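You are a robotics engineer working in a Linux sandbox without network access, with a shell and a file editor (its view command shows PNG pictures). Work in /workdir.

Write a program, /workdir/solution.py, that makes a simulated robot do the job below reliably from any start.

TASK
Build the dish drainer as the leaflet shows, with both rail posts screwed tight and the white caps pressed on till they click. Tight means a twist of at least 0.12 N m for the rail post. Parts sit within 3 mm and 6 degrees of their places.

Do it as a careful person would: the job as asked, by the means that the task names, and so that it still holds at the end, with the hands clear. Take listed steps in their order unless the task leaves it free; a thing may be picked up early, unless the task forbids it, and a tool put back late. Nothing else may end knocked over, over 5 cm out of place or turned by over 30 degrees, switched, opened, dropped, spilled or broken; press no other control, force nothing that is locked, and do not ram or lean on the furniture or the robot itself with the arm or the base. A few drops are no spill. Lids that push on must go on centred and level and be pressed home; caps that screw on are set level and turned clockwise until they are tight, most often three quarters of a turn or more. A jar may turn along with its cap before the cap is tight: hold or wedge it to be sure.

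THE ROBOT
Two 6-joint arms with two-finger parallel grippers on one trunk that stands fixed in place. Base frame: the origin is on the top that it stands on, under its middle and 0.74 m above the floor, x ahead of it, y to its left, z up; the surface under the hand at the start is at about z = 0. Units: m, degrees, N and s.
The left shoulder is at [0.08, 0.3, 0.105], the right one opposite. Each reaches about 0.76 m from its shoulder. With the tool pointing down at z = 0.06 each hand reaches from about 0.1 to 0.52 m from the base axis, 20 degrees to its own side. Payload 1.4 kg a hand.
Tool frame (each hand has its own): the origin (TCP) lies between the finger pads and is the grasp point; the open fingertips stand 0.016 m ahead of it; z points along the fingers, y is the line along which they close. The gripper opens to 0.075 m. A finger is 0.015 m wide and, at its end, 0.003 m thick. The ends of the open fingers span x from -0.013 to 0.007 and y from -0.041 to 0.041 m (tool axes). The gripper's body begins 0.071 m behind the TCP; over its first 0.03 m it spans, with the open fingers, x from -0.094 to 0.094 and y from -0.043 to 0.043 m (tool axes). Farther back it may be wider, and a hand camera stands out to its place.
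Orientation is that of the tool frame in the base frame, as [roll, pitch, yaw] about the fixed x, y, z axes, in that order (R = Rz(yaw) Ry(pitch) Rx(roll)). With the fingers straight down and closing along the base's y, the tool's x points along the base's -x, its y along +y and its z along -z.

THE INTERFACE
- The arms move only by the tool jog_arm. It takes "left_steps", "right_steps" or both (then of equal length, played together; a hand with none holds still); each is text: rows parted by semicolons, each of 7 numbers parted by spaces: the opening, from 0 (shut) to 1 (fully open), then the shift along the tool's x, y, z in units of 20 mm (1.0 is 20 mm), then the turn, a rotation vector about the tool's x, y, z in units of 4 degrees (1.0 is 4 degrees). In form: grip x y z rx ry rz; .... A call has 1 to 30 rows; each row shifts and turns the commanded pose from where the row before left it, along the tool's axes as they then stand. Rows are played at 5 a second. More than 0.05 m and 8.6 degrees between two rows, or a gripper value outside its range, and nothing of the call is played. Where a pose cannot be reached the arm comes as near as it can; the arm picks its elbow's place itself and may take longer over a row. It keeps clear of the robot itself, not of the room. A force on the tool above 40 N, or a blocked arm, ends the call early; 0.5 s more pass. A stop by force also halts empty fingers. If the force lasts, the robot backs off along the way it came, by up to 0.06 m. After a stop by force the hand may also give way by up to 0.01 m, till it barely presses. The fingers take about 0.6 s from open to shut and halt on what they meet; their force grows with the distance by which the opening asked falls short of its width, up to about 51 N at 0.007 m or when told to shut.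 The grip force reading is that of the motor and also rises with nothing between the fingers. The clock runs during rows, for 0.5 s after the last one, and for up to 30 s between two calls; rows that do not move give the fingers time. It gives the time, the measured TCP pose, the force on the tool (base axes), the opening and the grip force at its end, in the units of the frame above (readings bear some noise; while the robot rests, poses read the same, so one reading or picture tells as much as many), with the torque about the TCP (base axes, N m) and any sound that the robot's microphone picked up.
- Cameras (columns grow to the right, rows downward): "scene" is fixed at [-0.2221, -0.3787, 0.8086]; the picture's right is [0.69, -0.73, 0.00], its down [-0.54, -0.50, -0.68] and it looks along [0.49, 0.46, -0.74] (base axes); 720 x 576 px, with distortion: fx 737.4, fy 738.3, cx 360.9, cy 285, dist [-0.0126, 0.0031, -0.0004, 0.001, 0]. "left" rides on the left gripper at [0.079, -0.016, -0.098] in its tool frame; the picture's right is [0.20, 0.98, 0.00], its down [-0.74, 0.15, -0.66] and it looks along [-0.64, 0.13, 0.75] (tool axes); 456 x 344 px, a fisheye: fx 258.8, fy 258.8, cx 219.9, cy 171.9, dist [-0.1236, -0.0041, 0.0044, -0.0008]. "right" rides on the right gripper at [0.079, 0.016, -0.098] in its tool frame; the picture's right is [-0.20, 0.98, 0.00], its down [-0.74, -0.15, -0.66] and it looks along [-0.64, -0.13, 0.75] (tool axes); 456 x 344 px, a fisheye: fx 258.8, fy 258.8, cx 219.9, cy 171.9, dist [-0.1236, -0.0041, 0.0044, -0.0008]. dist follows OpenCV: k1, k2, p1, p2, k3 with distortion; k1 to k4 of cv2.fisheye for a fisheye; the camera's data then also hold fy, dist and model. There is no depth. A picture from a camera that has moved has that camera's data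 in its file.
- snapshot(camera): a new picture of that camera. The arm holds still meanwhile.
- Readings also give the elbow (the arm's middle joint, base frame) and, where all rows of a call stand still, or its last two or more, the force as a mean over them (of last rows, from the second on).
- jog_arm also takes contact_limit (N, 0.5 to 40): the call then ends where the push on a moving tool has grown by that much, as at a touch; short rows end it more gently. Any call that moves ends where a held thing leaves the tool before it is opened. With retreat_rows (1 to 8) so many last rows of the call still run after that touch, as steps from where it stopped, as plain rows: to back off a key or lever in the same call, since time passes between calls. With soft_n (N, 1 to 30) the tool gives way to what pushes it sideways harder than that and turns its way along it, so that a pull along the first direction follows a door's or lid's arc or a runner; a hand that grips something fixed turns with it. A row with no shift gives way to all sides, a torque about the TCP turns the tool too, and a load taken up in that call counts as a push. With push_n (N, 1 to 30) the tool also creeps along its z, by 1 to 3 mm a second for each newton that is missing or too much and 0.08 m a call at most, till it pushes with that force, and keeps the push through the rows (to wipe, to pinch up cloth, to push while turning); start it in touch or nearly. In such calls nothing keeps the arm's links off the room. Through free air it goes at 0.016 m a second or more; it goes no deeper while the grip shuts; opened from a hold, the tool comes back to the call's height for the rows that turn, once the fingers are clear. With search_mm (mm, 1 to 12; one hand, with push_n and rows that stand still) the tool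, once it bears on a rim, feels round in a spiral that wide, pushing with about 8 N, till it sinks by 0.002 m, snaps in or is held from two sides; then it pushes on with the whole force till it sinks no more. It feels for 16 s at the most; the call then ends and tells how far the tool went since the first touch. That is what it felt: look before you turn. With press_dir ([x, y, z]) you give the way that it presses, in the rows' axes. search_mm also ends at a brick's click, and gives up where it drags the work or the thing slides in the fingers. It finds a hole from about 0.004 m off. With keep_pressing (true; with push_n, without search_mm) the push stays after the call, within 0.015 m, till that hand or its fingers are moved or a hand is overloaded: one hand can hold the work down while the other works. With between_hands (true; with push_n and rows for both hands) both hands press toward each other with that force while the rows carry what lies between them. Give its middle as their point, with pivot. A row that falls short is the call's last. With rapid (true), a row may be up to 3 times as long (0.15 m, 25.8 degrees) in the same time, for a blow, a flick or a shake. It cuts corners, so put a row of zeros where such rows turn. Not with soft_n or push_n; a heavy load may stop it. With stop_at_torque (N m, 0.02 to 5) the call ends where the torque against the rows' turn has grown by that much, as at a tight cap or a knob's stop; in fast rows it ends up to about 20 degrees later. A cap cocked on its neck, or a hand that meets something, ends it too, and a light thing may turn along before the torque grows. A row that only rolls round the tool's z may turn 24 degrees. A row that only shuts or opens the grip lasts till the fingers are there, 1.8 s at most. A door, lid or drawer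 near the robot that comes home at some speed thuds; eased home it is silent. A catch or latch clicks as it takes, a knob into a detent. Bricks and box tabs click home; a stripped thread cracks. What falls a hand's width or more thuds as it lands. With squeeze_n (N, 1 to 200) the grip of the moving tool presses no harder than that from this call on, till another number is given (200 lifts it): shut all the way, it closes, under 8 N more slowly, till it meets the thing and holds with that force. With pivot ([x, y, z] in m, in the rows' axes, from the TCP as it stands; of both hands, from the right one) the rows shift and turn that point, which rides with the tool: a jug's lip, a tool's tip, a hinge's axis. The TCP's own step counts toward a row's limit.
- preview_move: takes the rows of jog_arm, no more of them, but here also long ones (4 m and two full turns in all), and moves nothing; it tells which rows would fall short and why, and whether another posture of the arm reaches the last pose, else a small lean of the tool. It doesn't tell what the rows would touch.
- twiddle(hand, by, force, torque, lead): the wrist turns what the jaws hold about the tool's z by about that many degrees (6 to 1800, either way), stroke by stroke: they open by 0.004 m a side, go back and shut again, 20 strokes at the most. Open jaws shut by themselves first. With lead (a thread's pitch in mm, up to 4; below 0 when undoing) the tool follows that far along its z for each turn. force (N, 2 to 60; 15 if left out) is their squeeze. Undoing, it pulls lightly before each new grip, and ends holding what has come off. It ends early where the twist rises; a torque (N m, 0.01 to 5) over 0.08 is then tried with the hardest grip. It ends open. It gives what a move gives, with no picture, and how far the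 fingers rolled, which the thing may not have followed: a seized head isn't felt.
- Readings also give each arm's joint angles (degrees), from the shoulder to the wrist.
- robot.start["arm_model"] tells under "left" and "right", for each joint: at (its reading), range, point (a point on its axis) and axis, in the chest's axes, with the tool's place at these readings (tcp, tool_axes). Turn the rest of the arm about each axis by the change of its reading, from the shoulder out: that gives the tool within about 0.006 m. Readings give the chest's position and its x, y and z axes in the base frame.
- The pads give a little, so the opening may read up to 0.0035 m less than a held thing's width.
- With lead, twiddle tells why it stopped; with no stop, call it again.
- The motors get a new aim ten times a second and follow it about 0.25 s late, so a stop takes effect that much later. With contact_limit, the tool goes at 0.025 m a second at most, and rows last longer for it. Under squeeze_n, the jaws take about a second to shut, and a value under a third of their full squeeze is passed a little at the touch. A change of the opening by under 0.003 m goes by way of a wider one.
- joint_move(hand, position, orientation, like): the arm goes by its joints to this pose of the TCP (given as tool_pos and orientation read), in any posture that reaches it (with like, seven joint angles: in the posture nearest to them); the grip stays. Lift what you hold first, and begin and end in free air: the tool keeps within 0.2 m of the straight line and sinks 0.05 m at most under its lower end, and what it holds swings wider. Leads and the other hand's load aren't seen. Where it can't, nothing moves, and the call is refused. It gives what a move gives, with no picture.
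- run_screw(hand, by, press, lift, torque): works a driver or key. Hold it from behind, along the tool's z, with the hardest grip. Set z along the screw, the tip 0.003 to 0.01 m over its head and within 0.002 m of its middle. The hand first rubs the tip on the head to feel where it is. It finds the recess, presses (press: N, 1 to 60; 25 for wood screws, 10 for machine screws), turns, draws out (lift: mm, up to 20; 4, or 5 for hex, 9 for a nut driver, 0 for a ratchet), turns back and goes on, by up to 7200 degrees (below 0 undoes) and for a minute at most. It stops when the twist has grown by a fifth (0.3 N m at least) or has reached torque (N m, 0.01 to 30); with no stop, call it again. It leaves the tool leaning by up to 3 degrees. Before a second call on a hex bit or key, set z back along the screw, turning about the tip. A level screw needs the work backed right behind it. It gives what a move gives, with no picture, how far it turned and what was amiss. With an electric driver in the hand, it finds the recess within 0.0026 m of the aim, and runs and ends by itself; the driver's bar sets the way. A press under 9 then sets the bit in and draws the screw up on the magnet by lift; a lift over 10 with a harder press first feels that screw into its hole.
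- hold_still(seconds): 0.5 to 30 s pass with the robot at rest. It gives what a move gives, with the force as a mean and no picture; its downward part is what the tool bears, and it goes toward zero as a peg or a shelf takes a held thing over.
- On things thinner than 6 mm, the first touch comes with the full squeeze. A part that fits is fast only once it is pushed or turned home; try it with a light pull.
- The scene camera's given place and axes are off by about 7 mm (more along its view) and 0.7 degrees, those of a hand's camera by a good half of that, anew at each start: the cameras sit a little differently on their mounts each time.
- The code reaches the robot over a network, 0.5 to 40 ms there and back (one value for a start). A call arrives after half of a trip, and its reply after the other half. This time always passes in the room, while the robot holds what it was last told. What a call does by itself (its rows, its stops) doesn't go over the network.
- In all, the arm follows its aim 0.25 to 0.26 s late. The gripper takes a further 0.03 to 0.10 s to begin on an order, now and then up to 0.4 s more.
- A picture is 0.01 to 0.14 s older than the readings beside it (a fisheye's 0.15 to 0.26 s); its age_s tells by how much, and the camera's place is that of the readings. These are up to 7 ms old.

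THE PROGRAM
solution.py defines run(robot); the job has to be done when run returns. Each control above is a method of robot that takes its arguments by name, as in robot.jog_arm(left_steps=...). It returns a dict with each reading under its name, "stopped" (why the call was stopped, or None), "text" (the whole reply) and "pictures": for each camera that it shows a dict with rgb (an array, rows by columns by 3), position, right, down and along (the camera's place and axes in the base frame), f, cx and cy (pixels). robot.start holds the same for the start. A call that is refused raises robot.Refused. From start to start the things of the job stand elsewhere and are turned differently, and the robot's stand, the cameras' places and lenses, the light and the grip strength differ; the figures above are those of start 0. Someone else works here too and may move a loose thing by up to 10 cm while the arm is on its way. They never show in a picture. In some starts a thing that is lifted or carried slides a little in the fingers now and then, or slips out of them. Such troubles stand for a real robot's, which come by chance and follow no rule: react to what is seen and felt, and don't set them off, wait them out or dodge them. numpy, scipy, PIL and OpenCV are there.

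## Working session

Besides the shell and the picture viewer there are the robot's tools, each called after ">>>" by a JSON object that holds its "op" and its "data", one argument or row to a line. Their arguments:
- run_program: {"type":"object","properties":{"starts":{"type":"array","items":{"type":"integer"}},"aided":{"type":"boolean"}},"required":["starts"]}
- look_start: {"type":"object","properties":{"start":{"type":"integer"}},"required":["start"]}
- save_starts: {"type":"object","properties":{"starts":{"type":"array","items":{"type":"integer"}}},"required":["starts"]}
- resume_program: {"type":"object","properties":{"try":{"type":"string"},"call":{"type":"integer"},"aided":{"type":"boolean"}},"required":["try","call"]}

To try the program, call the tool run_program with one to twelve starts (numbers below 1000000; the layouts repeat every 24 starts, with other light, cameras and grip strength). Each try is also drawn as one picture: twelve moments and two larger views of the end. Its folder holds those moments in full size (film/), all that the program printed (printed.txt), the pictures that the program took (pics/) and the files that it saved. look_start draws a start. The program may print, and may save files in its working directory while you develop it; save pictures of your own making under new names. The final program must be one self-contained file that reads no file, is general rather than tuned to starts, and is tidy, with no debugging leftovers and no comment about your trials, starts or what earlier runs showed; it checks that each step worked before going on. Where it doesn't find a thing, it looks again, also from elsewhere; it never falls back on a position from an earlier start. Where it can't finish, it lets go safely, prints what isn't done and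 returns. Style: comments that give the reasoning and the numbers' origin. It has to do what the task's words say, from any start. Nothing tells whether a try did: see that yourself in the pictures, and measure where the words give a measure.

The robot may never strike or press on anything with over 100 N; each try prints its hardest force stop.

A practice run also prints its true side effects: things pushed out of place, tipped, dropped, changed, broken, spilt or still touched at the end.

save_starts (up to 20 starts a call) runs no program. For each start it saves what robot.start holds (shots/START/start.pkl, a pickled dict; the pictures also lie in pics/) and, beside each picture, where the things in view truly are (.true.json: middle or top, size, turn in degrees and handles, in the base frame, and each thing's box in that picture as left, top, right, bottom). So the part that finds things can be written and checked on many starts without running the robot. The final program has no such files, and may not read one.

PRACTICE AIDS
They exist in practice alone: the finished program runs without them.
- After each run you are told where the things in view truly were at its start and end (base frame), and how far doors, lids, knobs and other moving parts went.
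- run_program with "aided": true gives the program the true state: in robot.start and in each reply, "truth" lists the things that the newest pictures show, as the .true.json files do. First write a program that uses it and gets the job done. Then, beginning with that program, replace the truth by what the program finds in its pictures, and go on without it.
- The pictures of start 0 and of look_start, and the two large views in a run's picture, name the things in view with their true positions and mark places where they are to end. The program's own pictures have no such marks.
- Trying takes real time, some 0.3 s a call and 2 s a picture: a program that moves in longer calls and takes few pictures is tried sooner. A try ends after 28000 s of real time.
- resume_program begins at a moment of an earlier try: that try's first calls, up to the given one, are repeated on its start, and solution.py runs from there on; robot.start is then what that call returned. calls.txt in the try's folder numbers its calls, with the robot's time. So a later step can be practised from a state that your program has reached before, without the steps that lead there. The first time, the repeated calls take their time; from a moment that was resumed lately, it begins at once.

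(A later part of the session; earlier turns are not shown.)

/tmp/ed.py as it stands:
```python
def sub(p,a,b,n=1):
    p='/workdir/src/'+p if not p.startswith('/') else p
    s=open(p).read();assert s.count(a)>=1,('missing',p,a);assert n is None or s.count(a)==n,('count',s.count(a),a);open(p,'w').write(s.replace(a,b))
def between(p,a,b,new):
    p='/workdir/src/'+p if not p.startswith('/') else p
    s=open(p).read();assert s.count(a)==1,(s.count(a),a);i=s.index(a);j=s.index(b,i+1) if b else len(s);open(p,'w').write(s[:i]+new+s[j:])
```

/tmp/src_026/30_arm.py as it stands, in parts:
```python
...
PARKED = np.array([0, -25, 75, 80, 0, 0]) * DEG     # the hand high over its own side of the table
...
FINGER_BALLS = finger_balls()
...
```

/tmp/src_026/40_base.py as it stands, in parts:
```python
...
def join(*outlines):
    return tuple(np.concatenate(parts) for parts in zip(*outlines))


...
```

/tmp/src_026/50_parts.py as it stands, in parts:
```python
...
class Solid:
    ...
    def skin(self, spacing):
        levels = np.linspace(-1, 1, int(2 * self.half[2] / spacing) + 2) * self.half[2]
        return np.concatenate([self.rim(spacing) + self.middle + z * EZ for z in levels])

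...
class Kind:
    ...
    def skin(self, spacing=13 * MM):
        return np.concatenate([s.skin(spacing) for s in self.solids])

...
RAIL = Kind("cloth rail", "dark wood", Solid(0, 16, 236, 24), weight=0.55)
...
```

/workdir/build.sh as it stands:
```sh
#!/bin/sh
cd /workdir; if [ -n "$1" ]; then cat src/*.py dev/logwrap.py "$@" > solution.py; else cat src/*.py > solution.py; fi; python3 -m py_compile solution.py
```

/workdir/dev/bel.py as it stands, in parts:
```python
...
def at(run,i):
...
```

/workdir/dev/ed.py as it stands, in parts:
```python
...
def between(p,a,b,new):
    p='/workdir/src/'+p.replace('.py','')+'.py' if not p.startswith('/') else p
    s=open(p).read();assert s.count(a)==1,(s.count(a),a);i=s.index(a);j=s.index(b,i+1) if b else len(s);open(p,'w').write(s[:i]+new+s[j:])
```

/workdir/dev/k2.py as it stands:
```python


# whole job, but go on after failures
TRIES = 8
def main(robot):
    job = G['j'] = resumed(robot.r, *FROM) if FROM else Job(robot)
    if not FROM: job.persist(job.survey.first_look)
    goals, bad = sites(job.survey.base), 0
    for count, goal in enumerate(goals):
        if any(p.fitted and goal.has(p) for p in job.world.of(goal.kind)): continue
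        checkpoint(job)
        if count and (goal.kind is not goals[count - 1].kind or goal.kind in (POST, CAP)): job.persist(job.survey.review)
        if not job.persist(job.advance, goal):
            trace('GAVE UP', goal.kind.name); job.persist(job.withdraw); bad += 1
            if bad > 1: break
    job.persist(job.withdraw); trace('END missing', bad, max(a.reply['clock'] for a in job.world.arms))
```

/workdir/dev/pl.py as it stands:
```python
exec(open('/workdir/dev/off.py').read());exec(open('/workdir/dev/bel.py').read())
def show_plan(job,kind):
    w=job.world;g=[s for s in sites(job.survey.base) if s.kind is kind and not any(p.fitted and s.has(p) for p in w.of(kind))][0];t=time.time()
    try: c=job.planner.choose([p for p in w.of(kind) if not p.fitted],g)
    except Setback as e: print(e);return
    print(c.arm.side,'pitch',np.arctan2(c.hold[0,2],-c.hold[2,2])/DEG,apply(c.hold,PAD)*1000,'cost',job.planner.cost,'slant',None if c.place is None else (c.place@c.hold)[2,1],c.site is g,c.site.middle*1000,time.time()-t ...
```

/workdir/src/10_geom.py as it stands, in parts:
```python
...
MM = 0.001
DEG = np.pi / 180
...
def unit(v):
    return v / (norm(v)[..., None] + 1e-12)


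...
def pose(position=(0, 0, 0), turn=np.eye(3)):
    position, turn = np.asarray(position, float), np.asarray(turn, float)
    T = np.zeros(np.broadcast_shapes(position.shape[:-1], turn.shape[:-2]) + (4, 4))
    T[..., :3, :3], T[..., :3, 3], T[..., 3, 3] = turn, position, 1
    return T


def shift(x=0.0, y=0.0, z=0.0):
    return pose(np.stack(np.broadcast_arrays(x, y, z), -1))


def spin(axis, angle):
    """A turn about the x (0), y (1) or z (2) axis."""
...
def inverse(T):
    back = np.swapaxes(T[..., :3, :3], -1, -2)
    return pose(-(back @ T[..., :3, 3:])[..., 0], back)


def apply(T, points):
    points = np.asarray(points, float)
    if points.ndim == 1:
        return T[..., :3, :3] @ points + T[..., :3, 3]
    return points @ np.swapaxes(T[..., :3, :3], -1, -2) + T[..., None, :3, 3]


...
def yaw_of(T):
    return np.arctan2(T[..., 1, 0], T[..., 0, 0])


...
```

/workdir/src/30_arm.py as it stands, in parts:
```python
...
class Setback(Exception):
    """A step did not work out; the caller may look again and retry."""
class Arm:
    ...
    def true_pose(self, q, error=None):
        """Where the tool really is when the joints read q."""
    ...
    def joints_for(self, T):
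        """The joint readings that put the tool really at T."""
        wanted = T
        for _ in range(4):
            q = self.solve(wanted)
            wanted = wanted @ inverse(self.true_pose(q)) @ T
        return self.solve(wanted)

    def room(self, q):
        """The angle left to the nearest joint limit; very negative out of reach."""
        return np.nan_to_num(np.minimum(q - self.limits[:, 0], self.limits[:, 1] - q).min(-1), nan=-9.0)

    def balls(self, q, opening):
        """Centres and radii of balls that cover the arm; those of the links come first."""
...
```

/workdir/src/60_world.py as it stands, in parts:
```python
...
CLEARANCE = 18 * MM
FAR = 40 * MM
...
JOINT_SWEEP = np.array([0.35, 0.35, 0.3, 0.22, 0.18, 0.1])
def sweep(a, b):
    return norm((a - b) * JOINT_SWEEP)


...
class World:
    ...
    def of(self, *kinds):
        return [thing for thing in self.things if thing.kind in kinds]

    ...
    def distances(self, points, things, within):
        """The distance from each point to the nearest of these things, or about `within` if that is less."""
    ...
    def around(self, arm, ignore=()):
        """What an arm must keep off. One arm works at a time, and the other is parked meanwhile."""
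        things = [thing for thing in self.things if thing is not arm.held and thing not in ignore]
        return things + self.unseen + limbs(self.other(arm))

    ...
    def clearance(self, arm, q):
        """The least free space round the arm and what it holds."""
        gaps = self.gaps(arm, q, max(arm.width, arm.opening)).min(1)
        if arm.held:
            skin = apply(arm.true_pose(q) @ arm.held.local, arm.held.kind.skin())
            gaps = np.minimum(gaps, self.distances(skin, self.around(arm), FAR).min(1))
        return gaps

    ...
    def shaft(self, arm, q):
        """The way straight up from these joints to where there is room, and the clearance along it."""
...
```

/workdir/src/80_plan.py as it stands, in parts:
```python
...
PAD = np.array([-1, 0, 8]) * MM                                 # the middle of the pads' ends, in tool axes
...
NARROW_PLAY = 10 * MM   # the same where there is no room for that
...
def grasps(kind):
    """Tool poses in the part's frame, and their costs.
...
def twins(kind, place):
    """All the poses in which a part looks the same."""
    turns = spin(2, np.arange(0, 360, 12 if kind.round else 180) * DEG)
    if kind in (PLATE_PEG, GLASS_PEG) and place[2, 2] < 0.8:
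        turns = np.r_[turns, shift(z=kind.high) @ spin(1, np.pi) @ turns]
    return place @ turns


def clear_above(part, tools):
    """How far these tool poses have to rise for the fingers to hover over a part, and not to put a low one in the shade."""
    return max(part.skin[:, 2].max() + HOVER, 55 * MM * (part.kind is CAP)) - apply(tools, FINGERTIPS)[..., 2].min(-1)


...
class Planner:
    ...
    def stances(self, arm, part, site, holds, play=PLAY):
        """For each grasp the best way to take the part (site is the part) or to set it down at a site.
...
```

```bash
cd /workdir && ls /tmp/rep | head -30; python3 /tmp/a.py 2>&1 | tail -20; ls runs/026_start17 | head; cat dev/logwrap.py
```

```text
024_start0.pkl
024_start17.pkl
024_start22.pkl
024_start23.pkl
024_start3.pkl
024_start9.pkl
026_start0.pkl
026_start1.pkl
026_start17.pkl
026_start22.pkl
026_start4.pkl
026_start5.pkl
026_start6.pkl
026_start7.pkl
[0] no plan [inf, inf, inf, inf] [2.1, 2.2]
no grasp brings the cloth rail to its place
left pitch -29.999999999999996 [50.  0. 10.] cost 9.303600665368862 slant -2.38374641892539e-05 True [422.35 118.15 151.  ] 1.0366113185882568
left pitch 42.0 [ 0.  0. 10.] cost 4.24660618151316 slant -0.00012258833944927462 True [302.42  27.75 142.  ] 0.26252222061157227
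left pitch -29.5882478954894 [51.71 -0.   11.17] cost 2.7932703125066176 slant None True [422.35 118.15 151.  ] 0.08884119987487793
[ 20.39  28.24 107.35  75.16  14.26 -22.04] [0.22 5.22 7.62]
there is no free way for the left hand 11.403233766555786
there is no free way for the left hand 12.036354064941406
there is no free way for the left hand 12.339129209518433
there is no free way for the left hand 11.698565006256104
left pitch -29.5882478954894 [51.71 -0.   11.17] cost 2.7932703125066176 slant None True [422.35 118.15 151.  ] 0.10430049896240234
[ 20.44  27.26 107.16  77.    14.25 -22.09] [7.71 8.12]
there is no free way for the left hand 11.7781822681427
there is no free way for the left hand 10.83440351486206
there is no free way for the left hand 11.777132511138916
there is no free way for the left hand 11.728425979614258
calls.txt
film
film.png
log.pkl
out.txt
pics
printed.txt
solution.py
state_153.pkl
state_244.pkl


import pickle, time, sys, os, glob, json, traceback
np.set_printoptions(precision=2, suppress=True, linewidth=200)
RESUME = None
ROBOT = []
def trace(*a): print('[%d]' % (len(ROBOT[-1].log) - 1) if ROBOT else '', *['%.2f' % x if isinstance(x, (float, np.floating)) else x for x in a])
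def load_log(d):
    out = []
    with open(d + '/log.pkl', 'rb') as f:
        try:
            while True: out.append(pickle.load(f))
        except EOFError: pass
    if isinstance(out[0], list):
        out = out[0]; fs = sorted(glob.glob(d + '/pics/*.png'), key=lambda f: int(os.path.basename(f).split('_')[0]))
        def P(f): return dict(json.load(open(f[:-4] + '.json')), rgb=np.fromfile(f, np.uint8))
        out[0][2]['pictures'] = {f.split('_')[-1][:-4]: P(f) for f in fs[:3]}; fs = fs[3:]
        for e in out:
            if e[0] == 'snapshot': e[2]['pictures'] = {e[1]['camera']: P(fs.pop(0))}
    return out
def pack(r): return dict(r, pictures={k: dict(p, rgb=cv2.imencode('.png', np.asarray(p['rgb'])[..., ::-1])[1]) for k, p in r.get('pictures', {}).items()})
def unpack(r): return dict(r, pictures={k: dict(p, rgb=cv2.imdecode(p['rgb'], 1)[..., ::-1].copy()) for k, p in r.get('pictures', {}).items()})
class End(BaseException): pass
class Logged:
    """Logs calls; first replays `past` (a loaded log)."""
    def __init__(s, robot, past=()):
        ROBOT.append(s); s.r = robot; s.past = past; s.log = []; s.f = open('log.pkl', 'wb') if robot else None
        s.Refused = robot.Refused if robot else type('Refused', (Exception,), {})
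        s.start = unpack(past[0][2]) if past else robot.start
        s.add(past[0] if past else ('start', {}, pack(robot.start)))
    def add(s, e):
        s.log.append(e)
        if s.f: pickle.dump(e, s.f); s.f.flush()
    def __getattr__(s, name):
        if name.startswith('__'): raise AttributeError(name)
        def call(**kw):
            if len(s.log) < len(s.past):
                e = s.past[len(s.log)]; assert e[0] == name, (len(s.log), e[0], name); s.add(e)
                if isinstance(e[2], str): raise s.Refused(e[2])
                if len(s.log) == len(s.past): print('--- live from here')
                return unpack(e[2])
            if not s.r: raise End()
            t = time.time()
            try: r = getattr(s.r, name)(**kw)
            except s.Refused as e:
                s.add((name, kw, str(e))); raise
            s.add((name, kw, dict(pack(r), real=time.time() - t)))
            return r
        return call
def run(robot):
    out = sys.stdout; sys.stderr = sys.stdout = open('out.txt', 'w', buffering=1); t = time.time()
    try: main(Logged(robot, load_log('/workdir/runs/' + RESUME[0])[:RESUME[1] + 1] if RESUME else ()))
    except Exception: traceback.print_exc(limit=-4, file=sys.stdout)
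    finally: print('real', round(time.time() - t), 'cpu', round(time.process_time())); sys.stdout.close(); sys.stderr = sys.stdout = out


# ---- checkpoints: state_<call>.pkl
G = {}; FROM = None
def skip(job, goal): return False
def checkpoint(job):
    robot = ROBOT[-1] if ROBOT else None
    if not robot or not robot.r: return
    w, e = job.world, job.eyes; names = {id(v): k for k, v in globals().items() if isinstance(v, Kind)}
    def T(t): return dict(kind=names.get(id(t.kind)) or [s.__dict__ for s in t.kind.solids], parent=w.things.index(t.parent) if t.parent in w.things else None, attrs={k: v for k, v in t.__dict__.items() if k not in ('kind', 'parent')})
    pickle.dump(dict(arms=[{k: v for k, v in a.__dict__.items() if k not in ('robot', 'held', 'reply')} for a in w.arms], things=[T(t) for t in w.things], unseen=[T(t) for t in w.unseen],
                     cal=(e.calibration.state, e.calibration.doubt), grey=[e.grey[a] for a in w.arms], rng=w.random.bit_generator.state), open('state_%d.pkl' % (len(robot.log) - 1), 'wb'))
def restore(job, run, call):
    d = pickle.load(open('/workdir/runs/%s/state_%d.pkl' % (run, call), 'rb')); w, e = job.world, job.eyes
    def T(t):
        if isinstance(t['kind'], str): kind = globals()[t['kind']]
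        else:
            ss = [Solid(0, 1, 1) for _ in t['kind']]; [s.__dict__.update(x) for s, x in zip(ss, t['kind'])]; kind = Kind('obstacle', None, *ss)
        th = Thing(kind, pose()); th.__dict__.update(t['attrs']); return th
    w.things = [T(t) for t in d['things']]; w.unseen = [T(t) for t in d['unseen']]; w.table = w.things[0]; w.random.bit_generator.state = d['rng']
    for th, t in zip(w.things, d['things']): th.parent = None if t['parent'] is None else w.things[t['parent']]
    for a, x, g in zip(w.arms, d['arms'], d['grey']): a.__dict__.update(x); e.grey[a] = g
    job.survey.base = w.of(BASE)[0]; e.calibration = Calibration(w.arms, pose()); e.calibration.state, e.calibration.doubt = d['cal']
def resumed(robot, run, call, offline=False):
    """A job restored at a checkpoint; offline, the rest of the log is replayed."""
    log = load_log('/workdir/runs/' + run); r = Logged(robot, log if offline else log[:call + 1])
    for x in log[1:call + 1]: r.add(x)
    job = G['j'] = Job(r); restore(job, run, call); return job
def main(robot):
    job = G['j'] = resumed(robot.r, *FROM) if FROM else Job(robot)
    missing = job.build(); job.persist(job.withdraw); trace('END missing', missing, job.world.arms[0].reply['clock'])
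```

```bash
cd /workdir && ls runs/026_start17/film; cat > /tmp/c.py <<'E'
exec(open('/workdir/dev/pl.py').read())
job=at('026_start17',261);w=job.world;arm=w.arms[0]
def who(arm,q,opening):
    centres,radii=arm.balls(q[None],opening);out=[]
    for t in w.around(arm):
        g=w.distances(centres,[t],0.1)[0]-radii
        if g.min()<0.03: out.append((t.kind.name,np.round(t.middle*1000),int(g.argmin()),round(g.min()*1000,1)))
        if arm.held:
            sk=apply(arm.true_pose(q)@arm.held.local,arm.held.kind.skin());d=w.distances(sk,[t],0.1).min()
            if d<0.03: out.append(('held vs',t.kind.name,np.round(t.middle*1000),round(d*1000,1)))
    return out
for x in who(arm,arm.q,arm.width): print(x)
print(arm.held.pose, arm.limits/DEG)
for t in w.things: 
    if not t.parent: print(t.kind.name,t.middle*1000,yaw_of(t.pose)/DEG)
E
python3 /tmp/c.py
```

```text
00_0s.png
01_41s.png
02_100s.png
03_151s.png
04_215s.png
05_307s.png
06_477s.png
07_670s.png
08_827s.png
09_971s.png
10_1196s.png
11_1385s.png
('obstacle', array([  0.,   0., -50.]), 30, np.float64(11.5))
('held vs', 'obstacle', array([  0.,   0., -50.]), np.float64(7.7))
('held vs', 'obstacle', array([ 60., 300.,   3.]), np.float64(28.5))
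('holder of the plate pegs', array([288., 320.,  11.]), 87, np.float64(18.9))
('plate peg', array([335., 344.,  54.]), 10, np.float64(19.1))
('plate peg', array([290., 347.,  54.]), 16, np.float64(21.7))
('obstacle', array([   0.,  977., 1000.]), 8, np.float64(8.1))
('held vs', 'obstacle', array([   0.,  977., 1000.]), np.float64(19.0))
[[ 0.99  0.12  0.01  0.18]
 [-0.12  0.99  0.    0.43]
 [-0.01 -0.    1.    0.01]
 [ 0.    0.    0.    1.  ]] [[-173.    148.  ]
 [ -88.    118.  ]
 [  25.75  175.  ]
 [ -88.     88.  ]
 [ -70.     70.  ]
 [-118.    118.  ]]
obstacle [  0.   0. -50.] 0.0
obstacle [ 0.  0. 60.] 0.0
obstacle [-158.9     0.    411.85] 0.0
obstacle [ 60. 300.  65.] 0.0
obstacle [ 60. 300.   3.] 0.0
obstacle [  60. -300.   65.] 0.0
obstacle [  60. -300.    3.] 0.0
base [355.16  79.8   14.  ] -87.18492668022935
leaflet [551.96 101.29 132.32] -3.687515722642598
obstacle [692.97  92.17 128.62] -3.7115520736602163
holder of the plate pegs [288.33 319.89  11.01] 176.43528379658247
holder of the posts [ 426.97 -187.31   11.01] 8.183526809712866
cutlery cup [  59.52 -109.88   49.98] 4.316351369503199
cap [217.18 144.25   8.9 ] 0.001350564666414302
cap [209.02 -26.03   9.03] -0.00042671062782055207
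cap [157.24  48.48   9.  ] -0.0005589960201998584
obstacle [ 477.5 -417.5   50. ] 0.0
obstacle [ 227.5 -305.    50. ] 0.0
obstacle [ 587.5 -425.    50. ] 0.0
obstacle [ 325.  -357.5   50. ] 0.0
obstacle [ 340. -325.   50.] 0.0
obstacle [ 372.5 -327.5   50. ] 0.0
obstacle [ 350. -385.   50.] 0.0
obstacle [ 382.5 -365.    50. ] 0.0
obstacle [ 422.5 -437.5   50. ] 0.0
obstacle [ 232.5 -375.    50. ] 0.0
obstacle [ 292.5 -440.    50. ] 0.0
obstacle [ 352.5 -440.    50. ] 0.0
obstacle [ 400. -440.   50.] 0.0
obstacle [ 552.5 -395.    50. ] 0.0
obstacle [ 617.5 -115.    50. ] 0.0
obstacle [617.5 -77.5  50. ] 0.0
```

View /workdir/runs/026_start17/film.png

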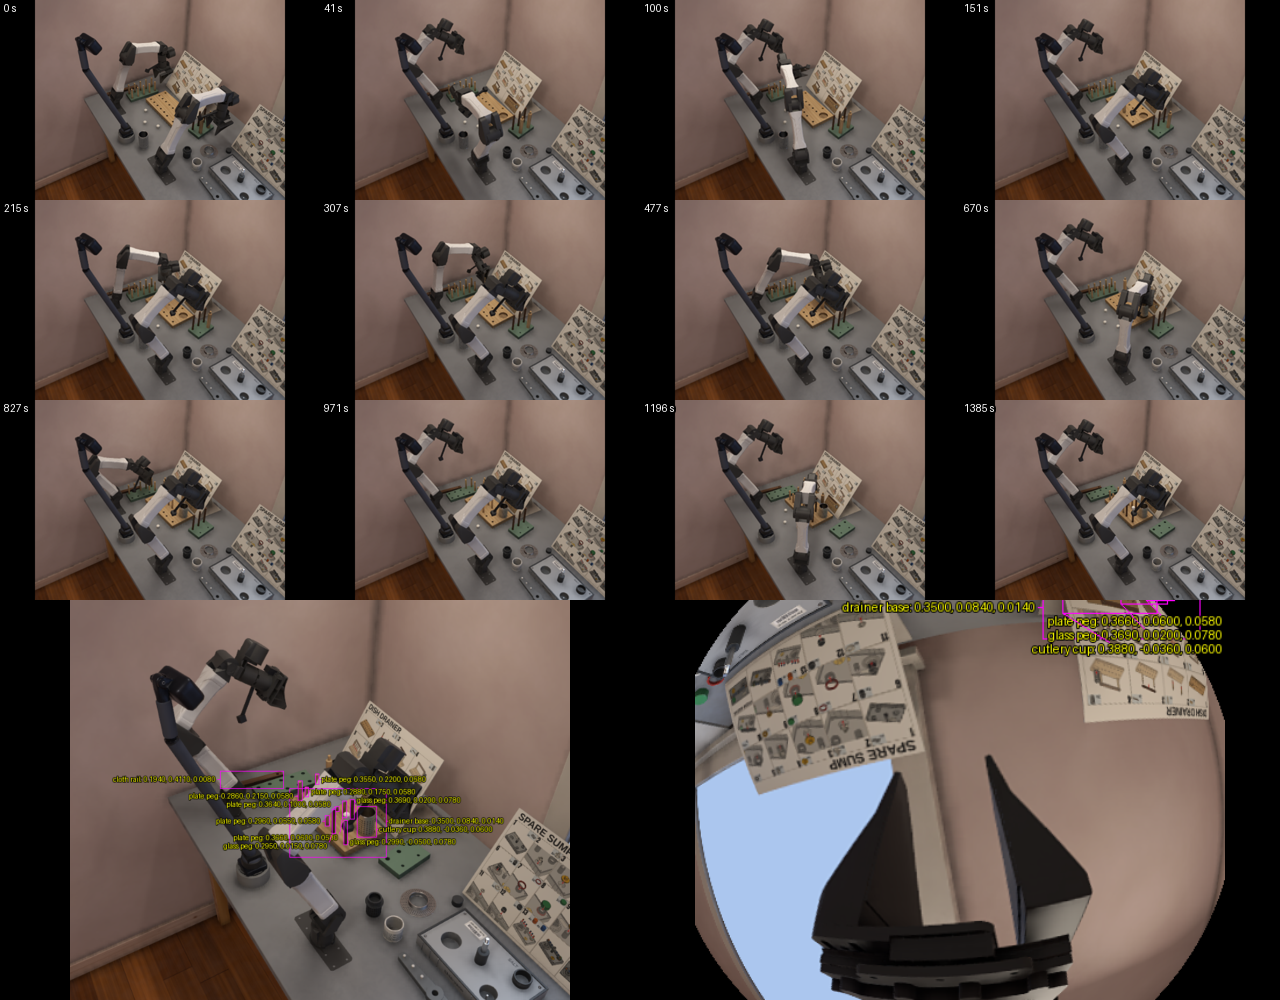

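```bash
cd /workdir && cat dev/ed.py && python3 - <<'E'
exec(open('dev/ed.py').read())
between('60_world','    def route(self, arm, goal):','    @staticmethod','''    def crawl(self, arm, q):
        """A way out of a tight place: of many small steps, always the one that leads to most room and toward parking."""
        path, step = [q], np.zeros(6)
        while len(path) < 40 and self.clearance(arm, path[-1][None]) < 0.9 * FAR:
            steps = unit(2 * step + self.random.normal(size=(80, 6)))
            q = np.clip(path[-1] + 8 * MM * steps / JOINT_SWEEP, *(arm.limits + [2 * DEG, -2 * DEG]).T)
            best = (self.clearance(arm, q) - 0.2 * sweep(q, PARKED)).argmax()
            path, step = path + [q[best]], steps[best]
        return np.array(path), self.clearance(arm, np.array(path))

    def connect(self, arm, ends, count, wanted):
        """A way between two stances that keeps the wanted clearance, and the clearance along it; or None.

        The shortest way over so many random stopovers, most of them higher up, is checked leg by leg;
        a blocked leg is struck out and the search repeated.
        """
        tight = self.clearance(arm, ends)

        def surplus(q, wanted):
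            # The ends may be in tight places; from there the demand grows gradually.
            gaps = self.clearance(arm, q)
            return gaps, gaps - np.minimum((tight - 2 * MM + 0.15 * sweep(q[:, None], ends)).min(1), wanted)

        share = np.clip(self.random.uniform(-0.4, 1.4, (count, 1)), 0, 1)
        size = self.random.uniform(0.15, 1, (count, 1)) ** (1 + count / 600) * (1 + count / 300)
        stray = size * DEG * self.random.normal([0, -22, 0, 0, 0, 0], [6, 8 + count / 60, 14, 14, 10, 10], (count, 6))
        nodes = np.clip(ends[0] + share * (ends[1] - ends[0]) + stray, *(arm.limits + [4 * DEG, -4 * DEG]).T)
        nodes = np.r_[ends, nodes[surplus(nodes, wanted + 5 * MM)[1] > 0] if count else nodes]
        lengths, legs = sweep(nodes[:, None], nodes) + 0.04, {}
        for _ in range(1 + count):
            before, chain = dijkstra(lengths, indices=1, return_predecessors=True)[1], [0]
            while before[chain[-1]] >= 0:
                chain.append(before[chain[-1]])
            if len(chain) == 1:
                break
            for i, j in zip(chain, chain[1:]):
                if (i, j) not in legs:
                    q = np.linspace(nodes[i], nodes[j], int(sweep(nodes[i], nodes[j]) / 0.012) + 3)
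                    gaps, spare = surplus(q, wanted)
                    if spare.min() < 0:
                        lengths[i, j] = lengths[j, i] = 0
                        break
                    legs[i, j] = q, gaps
            else:
                return join(*[legs[leg] for leg in zip(chain, chain[1:])])
        return None

    def route(self, arm, goal):
        """A free way to the goal, and the clearance along it: a plain one, or one that crawls out of both ends."""
        if self.clearance(arm, goal[None]) < 0:
            raise Setback(f"there is no room for the {arm.side} hand")
        for count in (0, 60):
            way = self.connect(arm, np.array([arm.q, goal]), count, CLEARANCE)
            if way:
                return way
        for count, wanted in ((60, CLEARANCE), (300, CLEARANCE / 2), (300, CLEARANCE / 3)):
            out, back = self.crawl(arm, arm.q), self.crawl(arm, goal)
            way = self.connect(arm, np.array([out[0][-1], back[0][-1]]), count, wanted)
            if way and all(gaps.min() > min(gaps[0] - 2 * MM, wanted) for _, gaps in (out, back)):
                return join(out, way, (back[0][::-1], back[1][::-1]))
        raise Setback(f"there is no free way for the {arm.side} hand")

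''')
E
./build.sh dev/k2.py; python3 /tmp/a.py 2>&1 | tail -20
```

```text
def sub(p,a,b,n=1):
    p='/workdir/src/'+p.replace('.py','')+'.py' if not p.startswith('/') else p
    s=open(p).read();assert s.count(a)>=1,('missing',p,a);assert n is None or s.count(a)==n,('count',s.count(a),a);open(p,'w').write(s.replace(a,b))
def between(p,a,b,new):
    p='/workdir/src/'+p.replace('.py','')+'.py' if not p.startswith('/') else p
    s=open(p).read();assert s.count(a)==1,(s.count(a),a);i=s.index(a);j=s.index(b,i+1) if b else len(s);open(p,'w').write(s[:i]+new+s[j:])
[0] no plan [inf, inf, inf, inf] [2.1, 2.2]
no grasp brings the cloth rail to its place
left pitch -29.999999999999996 [50.  0. 10.] cost 9.303600665368862 slant -2.38374641892539e-05 True [422.35 118.15 151.  ] 1.1959340572357178
left pitch 42.0 [ 0.  0. 10.] cost 4.24660618151316 slant -0.00012258833944927462 True [302.42  27.75 142.  ] 0.28499484062194824
left pitch -29.5882478954894 [51.71 -0.   11.17] cost 2.7932703125066176 slant None True [422.35 118.15 151.  ] 0.09242820739746094
[ 20.39  28.24 107.35  75.16  14.26 -22.04] [0.22 5.22 7.62]
there is no free way for the left hand 5.703826189041138
there is no free way for the left hand 5.757006406784058
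there is no free way for the left hand 5.954125165939331
there is no free way for the left hand 5.53451681137085
left pitch -29.5882478954894 [51.71 -0.   11.17] cost 2.7932703125066176 slant None True [422.35 118.15 151.  ] 0.08734941482543945
[ 20.44  27.26 107.16  77.    14.25 -22.09] [7.71 8.12]
there is no free way for the left hand 5.488438129425049
there is no free way for the left hand 5.467750787734985
there is no free way for the left hand 5.708574056625366
there is no free way for the left hand 6.2716383934021
```

```bash
cd /workdir && cat >> dev/pl.py <<'E'
def who(w,arm,q,opening,lim=.02,ignore=()):
    centres,radii=arm.balls(q[None],opening);out=[]
    for t in w.around(arm,ignore):
        g=w.distances(centres,[t],0.1)[0]-radii
        if g.min()<lim: out.append((t.kind.name,*map(int,t.middle*1000),'ball',int(g.argmin()),round(float(g.min())*1000,1)))
        if arm.held:
            sk=apply(arm.true_pose(q)@arm.held.local,arm.held.kind.skin());d=w.distances(sk,[t],0.1).min()
            if d<lim: out.append(('held vs',t.kind.name,*map(int,t.middle*1000),round(float(d)*1000,1)))
    g=w.gaps(arm,q[None],opening,ignore)[0];out.append(('least',int(g.argmin()),round(float(g.min())*1000,1)))
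    return out
E
cat > /tmp/c.py <<'E'
exec(open('/workdir/dev/pl.py').read())
job=at('026_start17',261);w=job.world;arm=w.arms[0]
t=time.time();p,g=w.crawl(arm,arm.q);print(time.time()-t,g*1000)
for q in p[::6]: print(q/DEG,arm.true_pose(q)[:3,3]*1000,who(w,arm,q,arm.width))
E
python3 /tmp/c.py
```

```text
0.2572479248046875 [ 7.71 11.24 11.91 15.3  16.89 17.41 18.   18.68 19.63 20.18 20.86 21.93 23.98 27.32 30.35 33.49 35.67 38.52]
[ 20.44  27.26 107.16  77.    14.25 -22.09] [236.59 426.09  27.08] [('obstacle', 0, 0, -50, 'ball', 30, 11.5), ('held vs', 'obstacle', 0, 0, -50, 7.7), ('holder of the plate pegs', 288, 319, 11, 'ball', 87, 18.9), ('plate peg', 334, 344, 53, 'ball', 10, 19.1), ('obstacle', 0, 977, 1000, 'ball', 8, 8.1), ('held vs', 'obstacle', 0, 977, 1000, 19.0), ('least', 8, 8.1)]
[ 18.05  23.72 103.04  79.78  15.96 -15.88] [255.96 423.26  53.98] [('plate peg', 334, 344, 53, 'ball', 13, 18.0), ('plate peg', 289, 346, 53, 'ball', 19, 18.5), ('obstacle', 0, 977, 1000, 'ball', 21, 18.8), ('least', 13, 18.0)]
[ 15.56  20.35  96.32  80.56  16.51 -12.21] [291.75 421.52  83.9 ] [('least', 12, 24.0)]
```

```bash
cd /workdir && cat > /tmp/c.py <<'E'
exec(open('/workdir/dev/pl.py').read())
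job=at('026_start17',261);w=job.world;arm=w.arms[0];c=show_plan(job,RAIL)
pl=job.planner.stances(arm,c.part,c.site,inverse(c.part.local)[None])[1][0];goal=arm.joints_for(shift(z=.034)@pl@inverse(c.part.local))
p,g=w.shaft(arm,goal);print(goal/DEG,p[-1]/DEG,g*1000)
b=w.crawl(arm,p[-1]);print(b[1]*1000,b[0][-1]/DEG);o=w.crawl(arm,arm.q);print(o[0][-1]/DEG)
for q in np.linspace(o[0][-1],b[0][-1],8): print(q/DEG,arm.true_pose(q)[:3,3]*1000,who(w,arm,q,arm.width))
for n,wa in((60,.018),(300,.009)): print([w.connect(arm,np.array([o[0][-1],b[0][-1]]),n,wa) is not None for _ in range(3)])
E
python3 /tmp/c.py
```

```text
left pitch -29.5882478954894 [51.71 -0.   11.17] cost 2.7932703125066176 slant None True [422.35 118.15 151.  ] 0.09541726112365723
[ -0.47  19.67  75.88  86.07 -28.99  95.7 ] [ -0.47  19.67  75.88  86.07 -28.99  95.7 ] [16.24]
[16.24 24.12 34.02 40.  ] [ -0.67  17.    73.67  86.   -30.45  92.5 ]
[ 14.16  14.4   94.71  82.44  12.56 -14.27]
[ 14.16  14.4   94.71  82.44  12.56 -14.27] [297.17 406.52 113.37] [('least', 21, 38.1)]
[12.04 14.77 91.7  82.95  6.42  0.98] [315.23 370.74 117.09] [('held vs', 'holder of the plate pegs', 288, 319, 11, 12.5), ('plate peg', 334, 344, 53, 'ball', 63, 11.8), ('held vs', 'plate peg', 334, 344, 53, 14.1), ('plate peg', 289, 346, 53, 'ball', 62, 15.8), ('held vs', 'plate peg', 289, 346, 53, 2.9), ('held vs', 'plate peg', 245, 349, 53, -4.6), ('held vs', 'plate peg', 200, 352, 53, 2.6), ('least', 63, 11.8)]
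[ 9.92 15.15 88.7  83.46  0.27 16.24] [334.3  333.89 125.09] [('held vs', 'holder of the plate pegs', 288, 319, 11, 10.7), ('held vs', 'plate peg', 379, 341, 53, 20.0), ('plate peg', 334, 344, 53, 'ball', 30, 8.4), ('held vs', 'plate peg', 334, 344, 53, 2.8), ('held vs', 'plate peg', 289, 346, 53, 11.9), ('held vs', 'plate peg', 286, 292, 53, -0.0), ('held vs', 'plate peg', 241, 295, 53, 3.1), ('held vs', 'plate peg', 196, 298, 53, 6.0), ('least', 30, 8.4)]
[ 7.8  15.52 85.69 83.97 -5.87 31.49] [353.58 297.06 137.69] [('held vs', 'plate peg', 376, 287, 53, 19.3), ('held vs', 'plate peg', 331, 290, 53, 3.6), ('least', 31, 22.8)]
[  5.68  15.89  82.69  84.48 -12.02  46.74] [372.24 261.29 154.72] [('least', 62, 33.1)]
[  3.56  16.26  79.68  84.98 -18.16  62.  ] [389.49 227.51 175.59] [('rail post', 417, 218, 85, 'ball', 61, 6.1), ('held vs', 'rail post', 417, 218, 85, 9.2), ('least', 61, 6.1)]
[  1.45  16.63  76.67  85.49 -24.3   77.25] [404.67 196.4  199.38] [('least', 32, 31.0)]
[ -0.67  17.    73.67  86.   -30.45  92.5 ] [417.25 168.32 224.94] [('least', 0, 40.0)]
[False, False, False]
[False, False, False]
```

```bash
cd /workdir && python3 - <<'E'
exec(open('dev/ed.py').read())
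between('60_world','    def crawl(self, arm, q):','        lengths, legs = sweep','''    def crawl(self, arm, q, count):
        """A way out of a tight place: of many small steps, always the one that leads to most room and toward parking."""
        path, step = [q], np.zeros(6)
        while len(path) < count and sweep(path[-1], PARKED) > 0.02:
            steps = unit(2 * step + self.random.normal(size=(80, 6)))
            q = np.clip(path[-1] + 8 * MM * steps / JOINT_SWEEP, *(arm.limits + [2 * DEG, -2 * DEG]).T)
            best = (self.clearance(arm, q) - 0.2 * sweep(q, PARKED)).argmax()
            path, step = path + [q[best]], steps[best]
        return np.array(path), self.clearance(arm, np.array(path))

    def connect(self, arm, ends, count, wanted):
        """A way between two stances that keeps the wanted clearance, and the clearance along it; or None.

        The shortest way over so many random stopovers, most of them higher up, is checked leg by leg;
        a blocked leg is struck out and the search repeated.
        """
        tight = self.clearance(arm, ends)

        def surplus(q, wanted):
            # The ends may be in tight places; from there the demand grows gradually.
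            gaps = self.clearance(arm, q)
            return gaps, gaps - np.minimum((tight - 2 * MM + 0.15 * sweep(q[:, None], ends)).min(1), wanted)

        share, size = np.clip(self.random.uniform(-0.4, 1.4, (count, 1)), 0, 1), self.random.uniform(0.15, 1.2, (count, 1))
        stray = size * DEG * self.random.normal([0, -22, 0, 0, 0, 0], [6, 9, 14, 14, 10, 10], (count, 6))
        nodes = np.clip(ends[0] + share * (ends[1] - ends[0]) + stray, *(arm.limits + [4 * DEG, -4 * DEG]).T)
        nodes = np.r_[ends, nodes[surplus(nodes, wanted + 5 * MM)[1] > 0] if count else nodes]
''')
between('60_world','        for count, wanted in ((60, CLEARANCE), (300','        raise Setback(f"there is no free way','''        for count, wanted in ((8, CLEARANCE), (20, CLEARANCE), (45, CLEARANCE / 2), (100, CLEARANCE / 3)):
            out, back = self.crawl(arm, arm.q, count), self.crawl(arm, goal, count)
            way = self.connect(arm, np.array([out[0][-1], back[0][-1]]), 60, wanted)
            if way and all(gaps.min() > min(gaps[0] - 2 * MM, wanted) for _, gaps in (out, back)):
                return join(out, way, (back[0][::-1], back[1][::-1]))
''')
E
./build.sh dev/k2.py; python3 /tmp/a.py 2>&1 | tail -12; cat dev/mw.py; cat /tmp/b.py
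```

```text
left pitch -29.5882478954894 [51.71 -0.   11.17] cost 2.7932703125066176 slant None True [422.35 118.15 151.  ] 0.10668587684631348
[ 20.39  28.24 107.35  75.16  14.26 -22.04] [0.22 5.22 7.62]
route 70 0.007618708989372593 0.7207973003387451
route 104 0.007618708989372593 2.257211685180664
route 104 0.007618708989372593 2.7602109909057617
route 105 0.007618708989372593 2.2162997722625732
left pitch -29.5882478954894 [51.71 -0.   11.17] cost 2.7932703125066176 slant None True [422.35 118.15 151.  ] 0.1032412052154541
[ 20.44  27.26 107.16  77.    14.25 -22.09] [7.71 8.12]
route 75 0.00811745923801447 1.479945421218872
route 104 0.00811745923801447 2.592874050140381
route 72 0.00811745923801447 1.1394367218017578
route 104 0.00811745923801447 2.1464009284973145
exec(open('/workdir/dev/mock.py').read())
CAPS={1:[(120,71),(33,109),(532,-104)],2:[(100,114),(435,-173),(375,-265)],6:[(137,-120),(70,42),(451,-153)],9:[(185,-169),(102,-8),(235,-220)],13:[(205,-135),(12,-195),(31,-78)],17:[(151,50),(206,-24),(211,146)],19:[(105,83),(140,206),(242,-226)],8:[(181,95),(60,86),(103,172)],11:[(183,-230),(207,86),(145,-25)],16:[(134,211),(555,-115),(220,-119)],22:[(157,170),(131,117),(110,-44)],23:[(380,-77),(230,12),(66,-51)],0:[(175,50),(120,-10),(210,-130)]}
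def mock_world(s):
    robot=Mock(s);w=World(robot);tr=truth(s)
    for a in w.arms: a.move(np.linspace(a.q,PARKED,11)[1:])
    P=lambda t,z=0:flat_pose(*t['centre'][:2],t['yaw']*DEG,z);get=lambda n:[t for t in tr if t['name']==n]
    base=w.add(Thing(BASE,P(get('drainer base')[0])));w.add(Thing(RAIL,P(get('cloth rail')[0])));w.add(Thing(CUP,P(get('cutlery cup')[0])))
    for kind,name in((LONG_HOLDER,'plate peg'),(SHORT_HOLDER,'glass peg')):
        ts=get(name);yaw=(ts[0]['yaw']+90)*DEG if ts else 0;c=apply(spin(2,-yaw),np.array([t['centre'] for t in ts] or [(.33,base.pose[1,3]-.25,0)]))
        o=(c[:,0].min()+.09,c[:,1].min()+.027) if kind is LONG_HOLDER else (c[:,0].min()+.05,c[0,1]-.025)
        T=spin(2,yaw)@shift(*o) if s!=20 or kind is LONG_HOLDER else flat_pose(.3,-.233,0)
        h=w.add(Thing(kind,T));w.things+=[Thing(k,T@pose(np.array(at)*MM),h) for k,at in SLOTS[kind]]
    for x,y in CAPS.get(s,[]): w.add(Thing(CAP,shift(x*MM,y*MM)))
    x=apply(base.pose,BASE.skin())[:,0].max()+.015
    w.add(Thing(LEAFLET,shift(x,base.pose[1,3]+{13:-.08,23:-.03,2:-.05,17:.04,19:.04}.get(s,0))@spin(1,LEAFLET_LEAN)))
    w.unseen=[wall(max(.44,.02+max(apply(t.pose,t.kind.skin())[:,1].max() for t in w.things if t.kind.colour)))]
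    return w,base
def plan_all(s):
    w,base=mock_world(s);pl=Planner(w);o=[];t=time.time()
    for g in sites(base):
        parts=sorted([p for p in w.of(g.kind) if not p.fitted],key=lambda p:norm(p.middle[:2]-[.15,.05]))
        txt=g.kind.name.split()[-1][:2] if g.kind not in(PLATE_PEG,GLASS_PEG) else g.kind.name[0]
        for leg in range(3*bool(parts)):
            try: part,arm,place,hold,op,site=pl.choose(parts,g);txt+="n"*int(op<g.kind.width+.015)
            except Setback: txt+=':FAIL';part,site=parts[0],g
            else: txt+=':%s%d@%d/%.0f'%(arm.side[0].upper(),round(np.arctan2(hold[0,2],-hold[2,2])/DEG),round(1000*apply(hold,PAD)[0 if g.kind is RAIL else 2]),pl.cost)
            part.put(site.pose,site.parent);parts=[part]
            if site is g: part.fitted=True;break
        o.append(txt)
    print(s,*o,'%.0fs'%(time.time()-t),flush=True)
exec(open('/workdir/dev/off.py').read());exec(open('/workdir/dev/mw.py').read())
for s in (STARTS[int(sys.argv[1])::2] if len(sys.argv)==2 else map(int,sys.argv[2:])): plan_all(s)
```

```bash
cd /workdir && cat > /tmp/c.py <<'E'
exec(open('/workdir/dev/pl.py').read())
job=at('026_start17',275);w=job.world;arm=w.arms[0];r=w.of(RAIL)[0];print(r.pose,r.middle)
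holds=grasps(RAIL)[0];res=[]
for P in twins(RAIL,r.pose):
  for roll in (0,-16,16):
    T=P@pose(RAIL.middle)@spin(0,roll*DEG)@pose(-RAIL.middle)@holds;q=arm.joints_for(T);ok=arm.room(q)>0
    for k in np.flatnonzero(ok):
        top=clear_above(r,T[k]);qq=arm.joints_for(shift(z=np.array([.006,top]))@T[k])
        if arm.room(qq).min()<0: continue
        g=w.gaps(arm,qq,RAIL.width+NARROW_PLAY);g[:,:-2*len(FINGER_BALLS)]-=.006
        res.append((g.min(),roll,apply(holds[k],PAD)[0],qq[g.min(1).argmin()],g.argmin()%g.shape[1]))
res.sort(key=lambda x:-x[0])
for x in res[:6]: print(x[0]*1000,x[1],x[2],x[3]/DEG,x[4],who(w,arm,x[3],RAIL.width+NARROW_PLAY,.012))
E
python3 /tmp/c.py; grep -n "rail" runs/026_start17/out.txt | sed -n 1,40p | cut -c1-170
```

```text
[[ 0.99  0.14  0.    0.2 ]
 [-0.14  0.99 -0.    0.41]
 [-0.    0.    1.   -0.  ]
 [ 0.    0.    0.    1.  ]] [0.2  0.41 0.01]
0.5174330259012372 0 -0.075 [ 27.53   8.   134.23  66.93  18.3  -30.  ] 87 [('obstacle', 0, 0, -50, 'ball', 61, 8.0), ('holder of the plate pegs', 288, 319, 11, 'ball', 87, 0.5), ('plate peg', 245, 349, 53, 'ball', 10, 7.9), ('plate peg', 200, 352, 53, 'ball', 13, 6.6), ('cloth rail', 201, 409, 7, 'ball', 61, 5.0), ('obstacle', 0, 977, 1000, 'ball', 8, 9.6), ('least', 87, 0.5)]
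-2.535667048318214 0 0.1 [ 29.36 -14.81 144.79  25.26 -18.45 -30.69] 13 [('obstacle', 0, 0, -50, 'ball', 62, 6.2), ('holder of the plate pegs', 288, 319, 11, 'ball', 63, 9.3), ('plate peg', 334, 344, 53, 'ball', 87, 6.8), ('plate peg', 289, 346, 53, 'ball', 89, 0.7), ('plate peg', 245, 349, 53, 'ball', 19, 3.7), ('cloth rail', 201, 409, 7, 'ball', 62, 5.0), ('obstacle', 0, 977, 1000, 'ball', 8, 6.2), ('least', 89, 0.7)]
-2.738096850559828 0 -0.05 [ 24.11   9.23 126.56  74.26  16.78 -26.81] 10 [('plate peg', 245, 349, 53, 'ball', 10, 3.3), ('plate peg', 200, 352, 53, 'ball', 19, 8.1), ('least', 10, 3.3)]
-3.030803980847577 0 0.075 [ 29.49 -14.1  141.63  34.8  -14.08 -32.92] 19 [('obstacle', 0, 0, -50, 'ball', 62, 6.5), ('holder of the plate pegs', 288, 319, 11, 'ball', 63, 11.2), ('plate peg', 334, 344, 53, 'ball', 87, 10.9), ('plate peg', 289, 346, 53, 'ball', 88, 1.2), ('plate peg', 245, 349, 53, 'ball', 19, 3.0), ('cloth rail', 201, 409, 7, 'ball', 62, 5.0), ('obstacle', 0, 977, 1000, 'ball', 8, 4.1), ('least', 88, 1.2)]
-3.3524130474342373 0 -0.025 [ 23.4    6.27 124.83  71.83  12.61 -27.8 ] 13 [('plate peg', 289, 346, 53, 'ball', 10, 5.2), ('plate peg', 245, 349, 53, 'ball', 13, 2.6), ('plate peg', 200, 352, 53, 'ball', 91, 8.0), ('least', 13, 2.6)]
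-3.398951714935228 0 -0.025 [ 26.16   1.36 131.88  62.25   9.2  -31.65] 13 [('obstacle', 0, 0, -50, 'ball', 61, 8.0), ('plate peg', 289, 346, 53, 'ball', 10, 10.6), ('plate peg', 245, 349, 53, 'ball', 13, 2.6), ('plate peg', 200, 352, 53, 'ball', 19, 6.4), ('cloth rail', 201, 409, 7, 'ball', 61, 5.0), ('obstacle', 0, 977, 1000, 'ball', 8, 9.7), ('least', 13, 2.6)]
8:[46]   guess cloth rail 0.50 0.98 [183.8  431.33   8.04] [ 0. -0.  1.]
13:[47] rail post right pitch 26.00 cost 3.42 [ 393.35 -217.26   79.61] to [305.02  50.54  85.5 ] t 100.70
15:[49]   sight rail post 0.71 [ 394.02 -217.32   79.43] [ 0.17 -0.68] [-0.05  0.12]
31:[70] rail post left pitch 26.00 cost 1.96 [305.08  51.1   85.5 ] to [423.46 215.3   85.5 ] t 82.90
33:[72]   sight rail post 0.89 [303.95  48.56  84.79] [-1.52 -2.42] [-0.01  0.1 ]
93:[161]   sight cloth rail 0.93 [184.36 433.71   8.04] [0.56 2.37] [ 0.03 -0.  ]
98:[162] rail post right pitch 34.00 cost 3.29 [ 464.56 -206.19   79.49] to [428.83  19.32  85.5 ] t 354.20
100:[164]   sight rail post 0.95 [ 464.48 -208.19   79.39] [ 0.1  -2.17] [-0.16  0.17]
158:[253]   sight cloth rail 0.91 [183.33 432.13   8.03] [-1.03 -1.58] [ 0.03 -0.  ]
163:[255] cloth rail left pitch -30.00 cost 9.30 [183.33 432.13   8.03] to [422.35 118.15 151.  ] t 548.90
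164:[257]   sight cloth rail 0.88 [185.65 433.44   8.33] [2.32 1.31] [0.05 0.04]
170:[261] cloth rail left pitch -29.59 cost 2.79 [182.05 432.47  17.07] to [422.35 118.15 151.  ] t 580.40
173:[262] cloth rail left pitch -29.59 cost 2.79 [180.79 431.61  21.05] to [422.35 118.15 151.  ] t 584.60
176:[262] cloth rail left pitch -29.59 cost 2.79 [180.79 431.61  21.05] to [422.35 118.15 151.  ] t 584.60
179:[262] cloth rail left pitch -29.59 cost 2.79 [180.79 431.61  21.05] to [422.35 118.15 151.  ] t 584.60
182:The cloth rail has slipped out of the left hand.
183:[264] locate cloth rail [239.57 392.06  98.15]
184:[275]   guess cloth rail 0.74 0.98 [201.86 409.76   7.99] [ 0. -0.  1.]
187:Setback: no grasp brings the cloth rail to its place.
190:Setback: no grasp brings the cloth rail to its place.
193:Setback: no grasp brings the cloth rail to its place.
194:[275] GAVE UP cloth rail
204:[283]   sight cloth rail 0.82 [201.07 410.38   7.94] [-0.8   0.62] [0.04 0.  ]
233:[316]   sight cloth rail 0.88 [204.1  409.74   7.86] [ 3.03 -0.64] [0.04 0.  ]
446:[554]   sight cloth rail 0.95 [202.26 410.31   7.86] [-1.85  0.57] [0.05 0.  ]
518:[635]   sight cloth rail 0.88 [201.92 409.3    7.68] [-0.34 -1.01] [0.07 0.  ]
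543:[666]   sight cloth rail 0.86 [201.54 406.07   7.58] [-0.38 -3.24] [0.06 0.01]
567:[696]   sight cloth rail 0.96 [202.28 409.41   7.59] [0.74 3.35] [0.06 0.01]
```

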